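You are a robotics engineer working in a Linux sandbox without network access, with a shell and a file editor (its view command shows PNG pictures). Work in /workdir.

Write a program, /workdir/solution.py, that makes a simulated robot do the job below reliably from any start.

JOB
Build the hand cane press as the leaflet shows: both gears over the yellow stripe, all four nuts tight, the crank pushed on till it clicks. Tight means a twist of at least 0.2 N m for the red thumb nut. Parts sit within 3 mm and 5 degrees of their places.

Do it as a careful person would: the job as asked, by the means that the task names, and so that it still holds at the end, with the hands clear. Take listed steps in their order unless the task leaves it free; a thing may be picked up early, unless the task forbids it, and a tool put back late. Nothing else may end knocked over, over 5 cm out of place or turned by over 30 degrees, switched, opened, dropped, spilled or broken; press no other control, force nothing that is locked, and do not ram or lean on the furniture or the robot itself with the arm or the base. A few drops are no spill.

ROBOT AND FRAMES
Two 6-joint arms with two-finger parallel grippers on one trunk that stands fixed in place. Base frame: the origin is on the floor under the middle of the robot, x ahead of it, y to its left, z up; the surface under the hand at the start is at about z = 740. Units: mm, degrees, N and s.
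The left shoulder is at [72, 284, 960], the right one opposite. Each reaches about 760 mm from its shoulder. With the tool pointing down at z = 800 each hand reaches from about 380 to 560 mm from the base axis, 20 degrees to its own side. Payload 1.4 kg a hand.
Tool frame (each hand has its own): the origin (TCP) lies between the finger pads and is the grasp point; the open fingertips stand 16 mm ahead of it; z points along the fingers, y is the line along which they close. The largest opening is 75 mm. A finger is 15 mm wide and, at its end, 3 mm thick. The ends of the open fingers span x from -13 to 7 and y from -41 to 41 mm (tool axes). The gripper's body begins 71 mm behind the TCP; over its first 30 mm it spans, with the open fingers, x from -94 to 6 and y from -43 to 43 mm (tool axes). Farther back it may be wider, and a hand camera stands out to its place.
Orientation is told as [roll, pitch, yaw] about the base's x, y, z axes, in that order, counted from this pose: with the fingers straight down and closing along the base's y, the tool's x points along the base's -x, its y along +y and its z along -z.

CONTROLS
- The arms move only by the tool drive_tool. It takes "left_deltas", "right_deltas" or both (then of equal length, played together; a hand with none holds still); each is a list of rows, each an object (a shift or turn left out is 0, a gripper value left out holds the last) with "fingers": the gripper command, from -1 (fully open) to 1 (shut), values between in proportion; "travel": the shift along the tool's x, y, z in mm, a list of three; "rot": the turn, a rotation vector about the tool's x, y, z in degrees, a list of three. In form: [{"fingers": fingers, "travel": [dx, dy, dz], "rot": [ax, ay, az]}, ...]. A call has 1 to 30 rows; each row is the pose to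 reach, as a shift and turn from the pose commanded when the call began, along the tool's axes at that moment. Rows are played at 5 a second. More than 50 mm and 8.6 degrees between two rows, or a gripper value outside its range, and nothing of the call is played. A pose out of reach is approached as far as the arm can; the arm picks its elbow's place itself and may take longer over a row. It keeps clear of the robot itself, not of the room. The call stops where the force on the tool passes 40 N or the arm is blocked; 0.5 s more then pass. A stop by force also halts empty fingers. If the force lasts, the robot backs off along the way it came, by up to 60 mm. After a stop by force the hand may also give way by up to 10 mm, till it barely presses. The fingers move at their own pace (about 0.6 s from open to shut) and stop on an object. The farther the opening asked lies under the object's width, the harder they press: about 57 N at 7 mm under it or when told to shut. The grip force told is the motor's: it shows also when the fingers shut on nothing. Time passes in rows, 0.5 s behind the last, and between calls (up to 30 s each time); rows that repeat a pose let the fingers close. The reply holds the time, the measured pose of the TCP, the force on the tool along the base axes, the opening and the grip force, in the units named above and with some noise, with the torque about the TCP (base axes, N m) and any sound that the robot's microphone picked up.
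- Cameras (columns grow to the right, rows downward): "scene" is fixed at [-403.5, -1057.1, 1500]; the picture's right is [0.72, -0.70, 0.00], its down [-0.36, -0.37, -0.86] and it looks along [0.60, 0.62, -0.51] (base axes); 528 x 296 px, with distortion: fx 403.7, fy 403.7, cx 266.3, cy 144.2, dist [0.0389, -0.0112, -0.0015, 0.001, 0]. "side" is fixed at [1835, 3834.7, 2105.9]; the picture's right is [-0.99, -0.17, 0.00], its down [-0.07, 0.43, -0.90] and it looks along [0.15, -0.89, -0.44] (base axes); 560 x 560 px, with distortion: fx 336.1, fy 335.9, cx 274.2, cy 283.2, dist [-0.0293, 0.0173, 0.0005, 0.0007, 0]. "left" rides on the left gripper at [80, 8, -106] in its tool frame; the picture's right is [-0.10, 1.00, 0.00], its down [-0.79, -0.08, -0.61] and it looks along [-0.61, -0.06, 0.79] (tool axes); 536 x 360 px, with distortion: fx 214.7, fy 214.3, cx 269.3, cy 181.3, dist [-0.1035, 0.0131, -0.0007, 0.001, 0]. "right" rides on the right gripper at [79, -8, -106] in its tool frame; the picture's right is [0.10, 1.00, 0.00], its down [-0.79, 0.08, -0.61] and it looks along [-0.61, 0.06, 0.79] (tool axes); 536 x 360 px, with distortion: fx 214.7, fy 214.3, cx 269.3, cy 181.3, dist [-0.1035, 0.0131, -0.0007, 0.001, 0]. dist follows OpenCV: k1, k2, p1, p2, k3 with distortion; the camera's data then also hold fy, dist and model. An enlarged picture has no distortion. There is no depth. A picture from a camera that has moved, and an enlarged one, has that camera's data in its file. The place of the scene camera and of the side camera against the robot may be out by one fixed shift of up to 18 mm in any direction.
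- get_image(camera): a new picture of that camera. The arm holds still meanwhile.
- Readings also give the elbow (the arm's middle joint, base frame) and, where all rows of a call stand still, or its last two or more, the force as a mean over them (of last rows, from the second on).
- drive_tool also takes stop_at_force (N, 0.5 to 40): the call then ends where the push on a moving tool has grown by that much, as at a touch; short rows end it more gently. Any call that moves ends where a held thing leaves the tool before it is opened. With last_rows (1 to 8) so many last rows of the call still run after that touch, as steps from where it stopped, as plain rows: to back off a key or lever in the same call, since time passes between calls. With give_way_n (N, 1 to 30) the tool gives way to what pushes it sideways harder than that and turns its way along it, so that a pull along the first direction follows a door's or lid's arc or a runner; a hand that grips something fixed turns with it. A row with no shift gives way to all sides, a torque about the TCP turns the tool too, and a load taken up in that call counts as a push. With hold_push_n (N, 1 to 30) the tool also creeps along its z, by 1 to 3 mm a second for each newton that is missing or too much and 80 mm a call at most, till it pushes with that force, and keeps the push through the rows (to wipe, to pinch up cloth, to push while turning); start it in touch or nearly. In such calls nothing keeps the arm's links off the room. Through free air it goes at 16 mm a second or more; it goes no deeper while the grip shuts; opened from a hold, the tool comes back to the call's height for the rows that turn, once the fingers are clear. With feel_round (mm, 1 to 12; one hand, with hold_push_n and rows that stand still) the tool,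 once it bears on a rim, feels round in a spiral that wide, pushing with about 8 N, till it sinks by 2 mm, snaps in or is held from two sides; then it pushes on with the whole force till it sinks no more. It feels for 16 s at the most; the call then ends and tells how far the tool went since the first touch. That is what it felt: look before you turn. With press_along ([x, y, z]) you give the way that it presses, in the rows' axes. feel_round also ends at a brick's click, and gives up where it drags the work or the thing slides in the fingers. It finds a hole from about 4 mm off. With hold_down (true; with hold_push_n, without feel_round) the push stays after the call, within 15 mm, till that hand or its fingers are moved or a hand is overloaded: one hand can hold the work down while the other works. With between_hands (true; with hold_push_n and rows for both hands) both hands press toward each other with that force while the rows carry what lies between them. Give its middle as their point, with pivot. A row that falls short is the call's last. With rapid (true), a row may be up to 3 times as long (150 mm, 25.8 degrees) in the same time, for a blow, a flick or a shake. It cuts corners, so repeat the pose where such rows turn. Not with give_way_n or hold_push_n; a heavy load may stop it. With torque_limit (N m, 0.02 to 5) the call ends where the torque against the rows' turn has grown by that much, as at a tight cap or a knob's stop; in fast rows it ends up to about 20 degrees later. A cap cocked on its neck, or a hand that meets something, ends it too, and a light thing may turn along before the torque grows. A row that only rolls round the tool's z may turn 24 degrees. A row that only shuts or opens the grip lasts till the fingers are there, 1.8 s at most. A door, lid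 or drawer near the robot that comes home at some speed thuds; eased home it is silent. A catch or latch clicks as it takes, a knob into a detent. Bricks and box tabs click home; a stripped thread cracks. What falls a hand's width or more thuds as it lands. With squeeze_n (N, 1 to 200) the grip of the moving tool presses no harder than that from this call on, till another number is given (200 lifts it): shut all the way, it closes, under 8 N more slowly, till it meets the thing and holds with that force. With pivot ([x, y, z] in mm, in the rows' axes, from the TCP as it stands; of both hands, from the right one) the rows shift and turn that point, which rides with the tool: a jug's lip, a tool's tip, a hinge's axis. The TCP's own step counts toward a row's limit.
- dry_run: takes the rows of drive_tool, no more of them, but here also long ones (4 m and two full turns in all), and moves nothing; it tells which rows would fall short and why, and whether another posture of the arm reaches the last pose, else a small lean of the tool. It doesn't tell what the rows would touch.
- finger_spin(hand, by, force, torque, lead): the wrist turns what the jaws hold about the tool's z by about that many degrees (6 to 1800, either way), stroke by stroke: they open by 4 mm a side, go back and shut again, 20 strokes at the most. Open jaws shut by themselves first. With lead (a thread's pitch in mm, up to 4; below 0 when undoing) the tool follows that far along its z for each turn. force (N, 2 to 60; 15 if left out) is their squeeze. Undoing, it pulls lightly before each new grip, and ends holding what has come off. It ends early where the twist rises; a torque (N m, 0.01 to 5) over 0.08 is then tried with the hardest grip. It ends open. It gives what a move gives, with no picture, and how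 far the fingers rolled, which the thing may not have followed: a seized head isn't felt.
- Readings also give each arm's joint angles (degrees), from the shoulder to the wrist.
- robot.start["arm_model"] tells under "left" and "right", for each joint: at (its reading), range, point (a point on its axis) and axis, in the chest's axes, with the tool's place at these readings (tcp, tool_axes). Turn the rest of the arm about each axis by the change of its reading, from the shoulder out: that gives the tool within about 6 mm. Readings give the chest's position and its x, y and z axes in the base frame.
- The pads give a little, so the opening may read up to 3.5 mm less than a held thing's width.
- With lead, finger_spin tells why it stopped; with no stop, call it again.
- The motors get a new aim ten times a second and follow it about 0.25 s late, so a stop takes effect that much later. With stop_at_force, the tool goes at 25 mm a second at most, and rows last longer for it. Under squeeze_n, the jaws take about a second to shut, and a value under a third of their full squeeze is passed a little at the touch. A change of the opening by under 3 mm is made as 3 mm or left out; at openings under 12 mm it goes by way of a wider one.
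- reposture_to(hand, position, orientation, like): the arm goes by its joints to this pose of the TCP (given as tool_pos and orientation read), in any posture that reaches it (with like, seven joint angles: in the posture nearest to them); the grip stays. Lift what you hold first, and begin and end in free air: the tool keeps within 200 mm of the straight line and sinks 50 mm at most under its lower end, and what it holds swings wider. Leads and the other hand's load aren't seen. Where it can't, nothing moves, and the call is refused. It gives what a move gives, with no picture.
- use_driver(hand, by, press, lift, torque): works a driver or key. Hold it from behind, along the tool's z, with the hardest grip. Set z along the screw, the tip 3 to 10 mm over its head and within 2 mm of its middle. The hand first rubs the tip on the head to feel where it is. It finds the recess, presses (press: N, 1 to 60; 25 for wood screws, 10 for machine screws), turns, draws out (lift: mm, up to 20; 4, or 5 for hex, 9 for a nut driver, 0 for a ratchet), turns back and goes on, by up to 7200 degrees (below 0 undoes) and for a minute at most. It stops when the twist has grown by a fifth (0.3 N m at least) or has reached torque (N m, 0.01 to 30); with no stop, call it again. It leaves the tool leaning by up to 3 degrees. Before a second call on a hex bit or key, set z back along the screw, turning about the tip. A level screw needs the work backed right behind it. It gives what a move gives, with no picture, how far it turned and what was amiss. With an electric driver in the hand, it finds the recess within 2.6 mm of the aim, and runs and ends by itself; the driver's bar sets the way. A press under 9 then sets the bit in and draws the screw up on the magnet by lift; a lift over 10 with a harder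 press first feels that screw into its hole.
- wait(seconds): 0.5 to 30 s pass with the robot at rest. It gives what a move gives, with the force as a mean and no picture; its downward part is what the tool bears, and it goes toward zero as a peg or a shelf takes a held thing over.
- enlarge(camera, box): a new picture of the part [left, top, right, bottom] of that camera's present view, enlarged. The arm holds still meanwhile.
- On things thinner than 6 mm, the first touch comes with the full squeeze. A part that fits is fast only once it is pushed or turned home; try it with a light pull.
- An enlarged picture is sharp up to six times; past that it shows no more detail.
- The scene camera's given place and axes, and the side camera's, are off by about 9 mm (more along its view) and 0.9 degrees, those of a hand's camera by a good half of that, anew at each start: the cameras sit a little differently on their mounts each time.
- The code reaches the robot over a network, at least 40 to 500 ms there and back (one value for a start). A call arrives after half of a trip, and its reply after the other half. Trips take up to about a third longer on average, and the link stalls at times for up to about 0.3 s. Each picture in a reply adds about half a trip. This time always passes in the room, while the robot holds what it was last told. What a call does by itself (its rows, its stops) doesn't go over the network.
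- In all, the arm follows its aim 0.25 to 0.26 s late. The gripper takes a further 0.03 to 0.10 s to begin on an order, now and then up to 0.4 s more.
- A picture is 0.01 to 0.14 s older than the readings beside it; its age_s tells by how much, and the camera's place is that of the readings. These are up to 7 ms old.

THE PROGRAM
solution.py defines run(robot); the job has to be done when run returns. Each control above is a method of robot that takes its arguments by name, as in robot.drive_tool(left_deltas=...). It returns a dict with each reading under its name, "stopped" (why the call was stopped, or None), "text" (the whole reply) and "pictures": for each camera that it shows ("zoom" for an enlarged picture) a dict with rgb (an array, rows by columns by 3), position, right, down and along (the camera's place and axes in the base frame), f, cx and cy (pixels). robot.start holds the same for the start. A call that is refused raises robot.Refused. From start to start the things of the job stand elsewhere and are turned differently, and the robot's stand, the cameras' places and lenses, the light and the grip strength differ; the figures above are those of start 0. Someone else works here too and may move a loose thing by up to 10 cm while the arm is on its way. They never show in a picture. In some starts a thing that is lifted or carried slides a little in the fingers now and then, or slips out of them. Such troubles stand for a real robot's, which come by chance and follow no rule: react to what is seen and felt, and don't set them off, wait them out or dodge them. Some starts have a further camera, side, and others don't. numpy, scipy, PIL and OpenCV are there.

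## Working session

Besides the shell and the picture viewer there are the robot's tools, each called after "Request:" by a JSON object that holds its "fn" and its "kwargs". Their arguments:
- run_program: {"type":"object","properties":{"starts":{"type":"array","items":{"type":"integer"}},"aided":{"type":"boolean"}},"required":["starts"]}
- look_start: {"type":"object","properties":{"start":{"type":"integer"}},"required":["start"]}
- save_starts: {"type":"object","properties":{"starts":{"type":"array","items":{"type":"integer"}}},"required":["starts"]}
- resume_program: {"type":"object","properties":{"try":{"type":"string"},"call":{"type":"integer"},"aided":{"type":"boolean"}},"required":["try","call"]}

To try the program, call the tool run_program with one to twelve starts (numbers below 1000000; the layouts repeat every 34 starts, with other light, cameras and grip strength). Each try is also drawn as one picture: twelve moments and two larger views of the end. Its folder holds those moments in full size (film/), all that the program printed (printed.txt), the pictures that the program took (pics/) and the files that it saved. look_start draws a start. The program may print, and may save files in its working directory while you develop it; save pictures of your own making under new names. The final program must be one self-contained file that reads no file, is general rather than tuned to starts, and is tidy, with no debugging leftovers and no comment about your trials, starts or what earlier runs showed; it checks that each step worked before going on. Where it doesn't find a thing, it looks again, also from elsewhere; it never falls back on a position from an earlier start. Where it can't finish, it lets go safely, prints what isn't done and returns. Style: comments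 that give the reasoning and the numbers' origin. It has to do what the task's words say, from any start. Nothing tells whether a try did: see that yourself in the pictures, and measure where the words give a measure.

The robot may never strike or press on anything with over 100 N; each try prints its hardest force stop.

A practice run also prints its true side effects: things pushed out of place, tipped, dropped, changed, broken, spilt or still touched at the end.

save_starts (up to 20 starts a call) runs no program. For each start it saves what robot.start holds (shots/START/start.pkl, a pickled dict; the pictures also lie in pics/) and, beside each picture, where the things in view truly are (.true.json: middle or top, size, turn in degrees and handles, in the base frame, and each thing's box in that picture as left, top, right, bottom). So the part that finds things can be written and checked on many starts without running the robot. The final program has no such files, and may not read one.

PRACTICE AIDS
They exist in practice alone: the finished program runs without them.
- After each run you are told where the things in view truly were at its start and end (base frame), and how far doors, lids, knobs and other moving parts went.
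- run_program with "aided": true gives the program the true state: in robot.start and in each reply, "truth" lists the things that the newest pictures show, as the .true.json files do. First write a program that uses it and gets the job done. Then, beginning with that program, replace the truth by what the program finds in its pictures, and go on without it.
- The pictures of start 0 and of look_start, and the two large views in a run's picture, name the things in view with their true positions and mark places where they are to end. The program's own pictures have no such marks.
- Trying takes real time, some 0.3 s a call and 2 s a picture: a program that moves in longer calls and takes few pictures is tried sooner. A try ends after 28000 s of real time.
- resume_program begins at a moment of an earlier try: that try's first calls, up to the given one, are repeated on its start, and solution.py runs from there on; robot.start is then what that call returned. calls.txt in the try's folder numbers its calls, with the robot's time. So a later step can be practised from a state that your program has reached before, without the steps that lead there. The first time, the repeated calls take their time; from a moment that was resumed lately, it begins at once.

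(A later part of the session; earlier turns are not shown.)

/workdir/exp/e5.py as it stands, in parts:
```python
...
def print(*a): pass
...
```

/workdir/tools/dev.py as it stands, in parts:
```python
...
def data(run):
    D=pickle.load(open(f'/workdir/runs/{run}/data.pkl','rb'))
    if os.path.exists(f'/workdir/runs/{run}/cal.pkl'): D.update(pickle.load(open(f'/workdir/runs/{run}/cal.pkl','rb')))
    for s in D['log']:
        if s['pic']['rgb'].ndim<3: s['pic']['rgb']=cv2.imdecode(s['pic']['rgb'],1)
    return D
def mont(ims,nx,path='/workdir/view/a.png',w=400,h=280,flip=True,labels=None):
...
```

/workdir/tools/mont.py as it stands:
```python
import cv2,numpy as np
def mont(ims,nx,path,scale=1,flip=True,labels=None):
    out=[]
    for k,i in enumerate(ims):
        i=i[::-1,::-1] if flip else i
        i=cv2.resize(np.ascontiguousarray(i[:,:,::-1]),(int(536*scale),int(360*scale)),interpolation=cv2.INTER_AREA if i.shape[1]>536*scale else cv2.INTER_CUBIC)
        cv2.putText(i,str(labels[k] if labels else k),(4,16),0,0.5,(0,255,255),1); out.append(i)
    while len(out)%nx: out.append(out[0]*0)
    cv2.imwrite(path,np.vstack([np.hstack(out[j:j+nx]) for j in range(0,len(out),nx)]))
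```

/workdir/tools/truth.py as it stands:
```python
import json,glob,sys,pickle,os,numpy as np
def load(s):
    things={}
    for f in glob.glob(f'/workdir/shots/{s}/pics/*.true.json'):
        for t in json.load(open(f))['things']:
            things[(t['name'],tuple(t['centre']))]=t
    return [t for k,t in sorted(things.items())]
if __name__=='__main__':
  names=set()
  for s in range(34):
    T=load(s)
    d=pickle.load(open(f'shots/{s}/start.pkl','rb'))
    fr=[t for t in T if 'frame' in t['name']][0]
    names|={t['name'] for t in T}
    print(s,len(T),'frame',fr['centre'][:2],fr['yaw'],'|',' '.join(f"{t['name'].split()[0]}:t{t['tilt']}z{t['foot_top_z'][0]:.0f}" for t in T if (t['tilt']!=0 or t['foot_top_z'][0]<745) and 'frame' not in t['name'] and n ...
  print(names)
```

```bash
cd /workdir; cat exp/e5.py; cat tools/dev.py; cat tools/survey_test.py; cat tools/build.sh; ls runs
```

```text
import pickle,time
from scipy.optimize import least_squares
np.set_printoptions(precision=2,suppress=True,linewidth=200)
FR=frame_shape()
FR.plain=(FR.points[:,2]<POST_TOP+.1)&~((FR.points[:,2]>PIER_TOP+.1)&(FR.points[:,1]<-50))&(FR.points[:,0]>-75)
LOG=[]
def print(*a): pass
class Spy:
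    def __init__(s,r): s.r=r; s.start=r.start; s.tag=''
    def __getattr__(s,n): return getattr(s.r,n)
    def enlarge(s,**k):
        r=s.r.enlarge(**k); s.last=r; return r
def look(H,tag,*a,**extra):
    p=H.look(*a); r=H.robot.last; d=dict(r['pictures']['zoom']); d['rgb']=cv2.imencode('.png',d['rgb'])[1]
    LOG.append(dict(tag=tag,h=H.name,pic=d,q=H.read_q.copy(),opening=H.opening,camera=p.camera,truth=r.get('truth'),**extra)); return p
def find(pic,X=None):
    if X is None:
        m=pic.colour('green')>0.5; n,lab,st,c=cv2.connectedComponentsWithStats(m.astype(np.uint8))
        P=pic.on_level(c,TABLE_Z+50); a=st[:,4]*((norm(P[:,:2]-(550,0))<450)); a[0]=0
        return P[a.argmax()]
    poses=np.array([pose(pic.eye+k*(X-pic.eye)-(0,0,50),rot('z',a)) for a in range(-180,180,6) for k in np.geomspace(0.75,1.33,9)])
    G=guesses(pic,FR,'green',poses,0.5,10,0.04)
    R=[fit(pic,FR,T,springs(30,6),(24,16,10,6),'green',most=200) for T in G]
    T=max(R,key=lambda r:r[1])[0]
    return max([fit(pic,FR,T@turn('z',a),springs(30,6),(10,6,4),'green') for a in (0,180)],key=lambda r:r[1])[:2]
def viewpoint(H,X,dist,az,el,roll,F,off=16,low=880):
    a,e,d=[v.ravel() for v in np.meshgrid(np.arange(-100,101,10),np.arange(15,86,5),dist*np.array([.8,1,1.2,1.45,1.75]))]
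    ray=(rot('z',a)@rot('y',e))[:,:,0]
    R=rot('z',a)@rot('y',e)@rot('x',roll)@rot('y',off-90)@TOOL_DOWN
    T=np.tile(np.eye(4),(len(a),1,1)); T[:,:3,:3]=R; T[:,:3,3]=X-d[:,None]*ray-R@H.mount[:3,3]
    q=joints(H.side,T); pts=np.array([(0,45,16),(0,-45,16),(0,65,-55),(0,-65,-55),(-94,65,-60),(-94,-65,-60),(95,0,-106),(-44,0,-200)])
    W=pts@T[:,:3,:3].transpose(0,2,1)+T[:,None,:3,3]; Lc=apply(inv(F),W)
    near=(np.abs(Lc[...,0])<170)&(Lc[...,1]>-150)
    ok=(slack(q)>8)&(W[...,2]>np.where(near,975,low)).all(1)&(Lc[...,1]<40).all(1)&(W[...,0].min(1)>170)&(T[:,1,3]*H.side>-120)
    cost=((a-az)/25)**2+((e-el)/10)**2+(np.log(d/dist)/.15)**2+1e6*~ok
    i=cost.argmin()
    return q[i] if ok[i] else None
def travel(H,q):
    a=H.q; h=max(wrist_point(a)[1],wrist_point(q)[1]); h=max(h,200)
    H.play([raised(a,h),raised((a+q)/2,h),raised(q,h),q])
    if H.stopped: print('STOP',H.stopped)
def calibrate(hands,obs,F):
    def res(p):
        Fp=pose((p[0],p[1],TABLE_Z),rot('z',p[2])); r=[]
        for H,q,C in obs:
            k=3+6*hands.index(H); r.append(gap(Fp,forward(H.side,q+p[k:k+6])@H.mount@C)/(1.5,1.5,1.5,.3,.3,.3))
        return np.r_[np.ravel(r),p[3:]/2]
    p=least_squares(res,np.r_[F[:2,3],np.degrees(np.arctan2(F[1,0],F[0,0])),hands[0].offsets,hands[1].offsets],loss='soft_l1',f_scale=2).x
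    hands[0].offsets,hands[1].offsets=p[3:9],p[9:15]
    return pose((p[0],p[1],TABLE_Z),rot('z',p[2])),res(p)[:-12].reshape(-1,6)
def run(robot):
    robot=Spy(robot); hands=[Hand(robot,n) for n in SIDES]
    home=lambda H,y: np.array([y*H.side,-8,92,78,0,0.])
    for H in hands: H.resync()
    drive_both(hands,[[home(H,-15)] for H in hands],(75,75))
    obs=[]
    for H in hands:
        p=look(H,'fing',apply(H.tool,box((-60,8),(-65,65),(-48,16))),5)
        sc=H.find_mount(); print(H.name,'mount',sc,gap(H.told_mount,H.mount))
        X=find(look(H,'wide')); p=look(H,'frame',X,160); T,sc=find(p,X); print(X,T[:3,3],sc)
        if sc>0.55: obs.append((H,H.read_q,inv(p.camera)@T)); LOG[-1]['C']=obs[-1][2]; F=T
    F,r=calibrate(hands,obs,F); print(F[:3,3],r)
    face=np.degrees(np.arctan2(F[1,1],F[0,1]))
    for H in hands[::-1]:
        other=hands[1-hands.index(H)]; other.play([home(other,15)])
        X=apply(F,(0,0,70)); s=H.side
        for az,el,roll,dist in ((0,30,0,300),(-20*s,50,60,300),(-35*s,55,-60,300),(-70*s,35,0,300),(-20*s,65,0,280)):
            q=viewpoint(H,X,dist,face+az,el,roll,F,22)
            if q is None: print('no view',az,el,roll); continue
            travel(H,q); p=look(H,'frame',apply(F,FR.probes),25)
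            T=guesses(p,FR,'green',F[None],0.4,1,0.04)[0]; T,sc,_=fit(p,FR,T,springs(30,6),(24,16,10,6,4),'green')
            if sc<0.55: T,sc=find(p,X); print('refound')
            print(H.name,q,round(sc,2),gap(F,T))
            if sc>0.55: obs.append((H,H.read_q,inv(p.camera)@T)); LOG[-1]['C']=obs[-1][2]; F,r=calibrate(hands,obs,F)
        print(F[:3,3],face,H.offsets)
    print(r)
    done=[]
    for H in hands:
        other=hands[1-hands.index(H)]; other.play([home(other,15)]); s=H.side
        for x,y in ((50,-170),(200,-160),(360,-160),(360,10),(200,10)):
            X=apply(F,(-s*x,y,8)); w=X-shoulder(s)
            q=viewpoint(H,X,310,np.degrees(np.arctan2(w[1],w[0])),65,0,F,14)
            if q is None: continue
            travel(H,q); look(H,'wide'); p=look(H,'survey',X,120); tr=LOG[-2]['truth'] or []
            for t in tr:
                c=np.array(t['centre'],float)
                if 'frame' in t['name'] or 'nut' in t['name']: continue
                if norm((c-X)[:2])<135 and p.shows(c[None])[0]: look(H,'part',c,norm(np.array(t['size']))/2+10,true=t)
            r,g,b=(p.rgb+6).transpose(2,0,1)
            for name,m,rad in (('red thumb nut',r>2.6*g,28),('press crank',g>1.2*r,75)):
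                n,lab,st,cc=cv2.connectedComponentsWithStats(m.astype(np.uint8))
                for a,c in zip(st[1:,4],p.on_level(cc[1:],760)):
                    if a>200 and norm((c-X)[:2])<135 and norm((c-F[:3,3])[:2])>150 and s<0: look(H,'part',c,rad,true=dict(name=name,centre=None))
            if x<300: look(H,'frame2',apply(F,FR.probes),10)
        travel(H,home(H,0))
        for o in (40,15):
            H.grip(o); look(H,'fing',apply(H.tool,box((-60,8),(-65,65),(-48,16))),5)
        H.grip(75)
    pickle.dump(dict(log=LOG,F=F,hands={H.name:dict(mount=H.mount,told=H.told_mount,offsets=H.offsets) for H in hands}),open('data.pkl','wb'))
import sys,pickle,glob,time,os
os.environ['OPENBLAS_NUM_THREADS']='1'
sys.path.insert(0,'/workdir/tools')
from mont import mont
import numpy as np, cv2
np.set_printoptions(precision=2,suppress=True,linewidth=200)
def load_src(upto='99',g=None):
    g={} if g is None else g
    for f in sorted(glob.glob('/workdir/src/*.py')):
        if f.split('/')[-1][:2]<=upto: exec(compile(open(f).read(),f,'exec'),g)
    def overlay(pic,S,T,im=None,col=(255,0,255),screens=(),gamma=0.8):
        if im is None: im=(255*np.clip(pic.rgb/255,0,1)**gamma).astype(np.uint8)
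        k,_=S.seen_edges(g['apply'](g['inv'](T),pic.eye)); X=g['apply'](T,S.points[k]); X=X[pic.shows(X,screens)]
        for a,b in pic.project(X)[0].round().astype(int): cv2.circle(im,(int(a),int(b)),0,col)
        return im
    g['overlay']=overlay
    return g
def data(run):
    D=pickle.load(open(f'/workdir/runs/{run}/data.pkl','rb'))
    if os.path.exists(f'/workdir/runs/{run}/cal.pkl'): D.update(pickle.load(open(f'/workdir/runs/{run}/cal.pkl','rb')))
    for s in D['log']:
        if s['pic']['rgb'].ndim<3: s['pic']['rgb']=cv2.imdecode(s['pic']['rgb'],1)
    return D
def mont(ims,nx,path='/workdir/view/a.png',w=400,h=280,flip=True,labels=None):
    out=[]
    for k,i in enumerate(ims):
        i=i[::-1,::-1] if flip else i
        if i.ndim==2: i=np.dstack([i]*3)
        s=min(w/i.shape[1],h/i.shape[0]); j=cv2.resize(np.ascontiguousarray(i[:,:,::-1]),None,fx=s,fy=s,interpolation=cv2.INTER_AREA if s<1 else cv2.INTER_CUBIC)[:h,:w]
        c=np.zeros((h,w,3),np.uint8); c[:j.shape[0],:j.shape[1]]=j
        cv2.putText(c,str(labels[k] if labels else k),(4,14),0,0.45,(0,255,255),1); out.append(c)
    while len(out)%nx: out.append(out[0]*0)
    cv2.imwrite(path,np.vstack([np.hstack(out[j:j+nx]) for j in range(0,len(out),nx)]))
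def shapefit(g,build,P,free,views,iters=3,reaches=(4,3),prior=2.0,pitch=2.0,plain=None,colour=None,minsc=0.45,most=600):
    # views: [pic,T,stiffness,belief,screens]
    for it in range(iters):
        S=g['Shape'](*build(P),pitch=pitch)
        if plain: S.plain=plain(S.points)
        dC=[]
        for n in free:
            pc,mk=build({**P,n:P[n]+1e-3}); dC.append((np.vstack(list(pc)+[m for m,_ in mk])-S.corners)/1e-3)
        dC=np.array(dC); A=np.eye(len(free))/prior**2; b=np.zeros(len(free)); sc=[]
        for v in views:
            T,s,e=g['fit'](v[0],S,v[1],v[2],reaches,colour,v[4],v[3],most); sc.append(s)
            if s<minsc: continue
            step=g['gap'](v[1]*0+T,T); v[1]=T
            e=g['Edges'](v[0],S,T,reaches[-1],colour,v[4],most); pull=g['gap'](T,v[3]); e.solve([1.3,1.0],v[2],pull); k=e.index
            dX=(dC[:,S.ends[k,0]]*(1-S.part[k])+dC[:,S.ends[k,1]]*S.part[k])@T[:3,:3].T
            Jp=(dX*e.J[:,:3]).sum(2).T; w=e.trust; Hi=np.linalg.inv(e.information+v[2]); B=(Jp.T*w)@e.J
            A+=(Jp.T*w)@Jp-B@Hi@B.T; b+=(Jp.T*w)@e.aim-B@Hi@((e.J.T*w)@e.aim+v[2]@pull)
        d=np.linalg.solve(A,b)
        for n,x in zip(free,d): P[n]=P[n]+1.3*x
    sd=np.sqrt(np.diag(np.linalg.inv(A)))
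    print(' '.join(f'{n}={P[n]:.2f}' for n,s in zip(free,sd)),'| score',np.mean(sc).round(3),len(sc))
    return S
RUNS=sorted(r.split('/')[-2] for r in glob.glob('/workdir/runs/01[3-6]_*/data.pkl'))
def truth_of(run):
    from truth import load
    return load(int(run.split('start')[1])%34)
def picture(g,D,s):
    H=D['hands'][s['h']]; tool=g['forward'](g['SIDES'][s['h']],s['q']+H['offsets']+g['sag'](s['q'])); half=s['opening']/2
    p=g['Picture'](s['pic'],tool@H['mount'],[(g['FINGER_SHAPES'][0],tool@g['shift'](y=half),1.),(g['FINGER_SHAPES'][1],tool@g['shift'](y=-half),1.),(g['BODY_SHAPE'],tool,3.)],H.get('gains',np.ones(3)))
    return p
def gains(g,D):
    for h,H in D['hands'].items():
        s=[s for s in D['log'] if s['h']==h and s['tag']=='survey'][0]; p=picture(g,D,s)
        P=g['apply'](D['F'],g['box'](np.arange(-60,61,10),np.arange(-200,-94,10),[0])); P=P[p.shows(P)]
        m=np.median(g['sample'](p.rgb,p.project(P)[0][None])[0],0)
        H['gains']=g['TABLE_RGB']/m if m.max()<240 else np.full(3,g['TABLE_RGB'][1]/m[1])
    return D
import sys; sys.path.insert(0,'/workdir/tools')
from dev import *
load_src('75',globals())
NAME={'brass':BRASS,'white':WHITE,'black':BLACK,'clamp':BRIDGE,'red':NUT,'feed':FEED,'juice':PAN,'pulp':STRAINER,'short-shafted':SHORT,'long-shafted':LONG}
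ims=[];lab=[]
for r in sys.argv[1:] or RUNS:
    D=gains(globals(),data(r)); F=D['F']; t=time.time()
    pics=[picture(globals(),D,s) for s in D['log'] if s['tag']=='survey' or (s['tag']=='part' and 'roller' in s['true']['name'])]
    G=Ground(pics,F); t1=time.time(); parts=find_parts(pics,G,F,[]); t2=time.time()
    msg=[]
    for tr in truth_of(r):
        k=NAME.get(tr['name'].split()[0])
        if k is None: continue
        c=[p for p in parts if p.kind is k]
        if not c: msg.append('MISSING '+k.name); continue
        p=min(c,key=lambda p:norm(p.middle-tr['centre'])); e=norm(p.middle-tr['centre']); tilt=angle((p.pose@k.twins)[:,:3,2],UP).min()
        if e>10 or (abs(tilt-tr['tilt'])>6 and k not in(SHORT,LONG)): msg.append(f"{k.name} e{e:.0f} tilt{tilt:.0f}/{tr['tilt']} s{p.score:.2f}")
    print(r,len(parts),len(G.boards),f'{t1-t:.1f} {t2-t1:.1f}',msg,[f'{p.kind.name} {p.score:.2f}' for p in parts if p.score<p.kind.sure-.05])
    im=np.zeros((300,560,3),np.uint8); px=lambda P:((apply(inv(F),np.c_[P[:,:2],np.zeros(len(P))])[:,:2]*(1,-1)+(560,240))/2).astype(np.int32)
    for o in [G.table]+G.boards: cv2.polylines(im,[px(o)],True,(150,100,50))
    for sh,T in [(FRAME,F)]+[(p.kind.shape,p.pose) for p in parts]:
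        for pc in sh.pieces: cv2.polylines(im,[cv2.convexHull(px(apply(T,pc)))],True,(255,255,255))
    ims.append(im); lab.append(r)
    pickle.dump((G.table,G.boards,F,[(p.kind.name,p.pose) for p in parts]),open(f'/workdir/runs/{r}/world.pkl','wb'))
mont(ims,3,w=560,h=300,flip=False,labels=lab)
#!/bin/bash
# usage: build.sh UPTO extra.py
cd /workdir; : > solution.py
for f in src/*.py; do n=$(basename $f); [[ ${n:0:2} > $1 ]] || cat $f >> solution.py; done
shift; for f in "$@"; do cat $f >> solution.py; done
python3 -m py_compile solution.py
002_start1
004_start1
005_start1
006_start1
007_start1
007_start6
008_start1
008_start11
009_start1
009_start11
010_start1
010_start16
011_start1
012_start1
013_start0
013_start1
014_start10
014_start12
014_start17
014_start2
014_start20
014_start21
014_start22
014_start25
014_start3
014_start4
014_start5
014_start9
```

```bash
cd /workdir; ls view pics shots | head -60; ls runs/014_start2 runs/014_start2/pics | head -30
```

```text
pics:

shots:
0
1
10
11
12
13
14
15
16
17
18
19
2
20
21
22
23
24
25
26
27
28
29
3
30
31
32
33
4
5
6
7
8
9

view:
a.png
m0.png
m1.png
runs/014_start2:
cal.pkl
calls.txt
data.pkl
film
film.png
pics
printed.txt
solution.py
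world.pkl

runs/014_start2/pics:
000_left.json
000_left.png
000_right.json
000_right.png
000_scene.json
000_scene.png
000_side.json
000_side.png
004_zoom.json
004_zoom.png
005_zoom.json
005_zoom.png
006_zoom.json
006_zoom.png
007_zoom.json
007_zoom.png
008_zoom.json
008_zoom.png
```

View /workdir/start0/pics/000_scene.png

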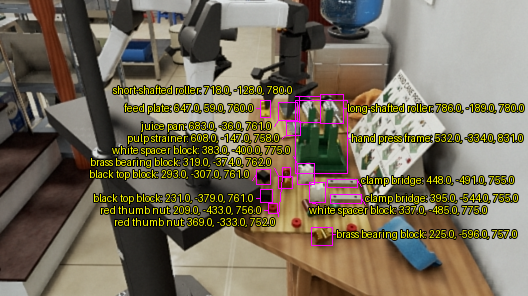

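```bash
cd /workdir; cat > /tmp/v.py <<'E'
import sys; sys.path.insert(0,'/workdir/tools')
from dev import *
D=data('014_start2')
L=[s for s in D['log'] if s['tag'] in('frame','survey')]
mont([s['pic']['rgb'] for s in L[:20]],4,w=480,h=320,labels=[s['tag']+' '+s['h'] for s in L[:20]])
E
python3 /tmp/v.py; python3 - <<'E'
import sys; sys.path.insert(0,'/workdir/tools')
from truth import load
for s in range(34):
    f=[t for t in load(s) if 'frame' in t['name']][0]; print(s,f['centre'][:2],f['yaw'],end=' | ')
E
```

```text
0 [532.0, -334.0] -135.0 | 1 [613.0, 40.0] -90.0 | 2 [613.0, 90.0] -90.0 | 3 [598.0, 139.0] -89.0 | 4 [613.0, 40.0] -90.0 | 5 [606.0, 38.0] -91.0 | 6 [612.0, 88.0] -90.0 | 7 [551.0, 29.0] -89.0 | 8 [613.0, 40.0] -90.0 | 9 [613.0, 40.0] -90.0 | 10 [540.0, 84.0] -87.0 | 11 [497.0, 181.0] -89.0 | 12 [563.0, -10.0] -90.0 | 13 [563.0, 40.0] -90.0 | 14 [613.0, -10.0] -90.0 | 15 [663.0, -10.0] -90.0 | 16 [563.0, 90.0] -90.0 | 17 [613.0, -13.0] -89.0 | 18 [613.0, 40.0] -90.0 | 19 [613.0, 40.0] -90.0 | 20 [554.0, 137.0] -89.0 | 21 [513.0, 190.0] -90.0 | 22 [584.0, 77.0] -89.0 | 23 [573.0, 30.0] -87.0 | 24 [563.0, 90.0] -90.0 | 25 [581.0, 132.0] -90.0 | 26 [565.0, 33.0] -88.0 | 27 [529.0, 132.0] -94.0 | 28 [563.0, 190.0] -90.0 | 29 [568.0, 132.0] -93.0 | 30 [613.0, 90.0] -90.0 | 31 [625.0, -17.0] -90.0 | 32 [613.0, 40.0] -90.0 | 33 [559.0, 86.0] -88.0 | 
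```

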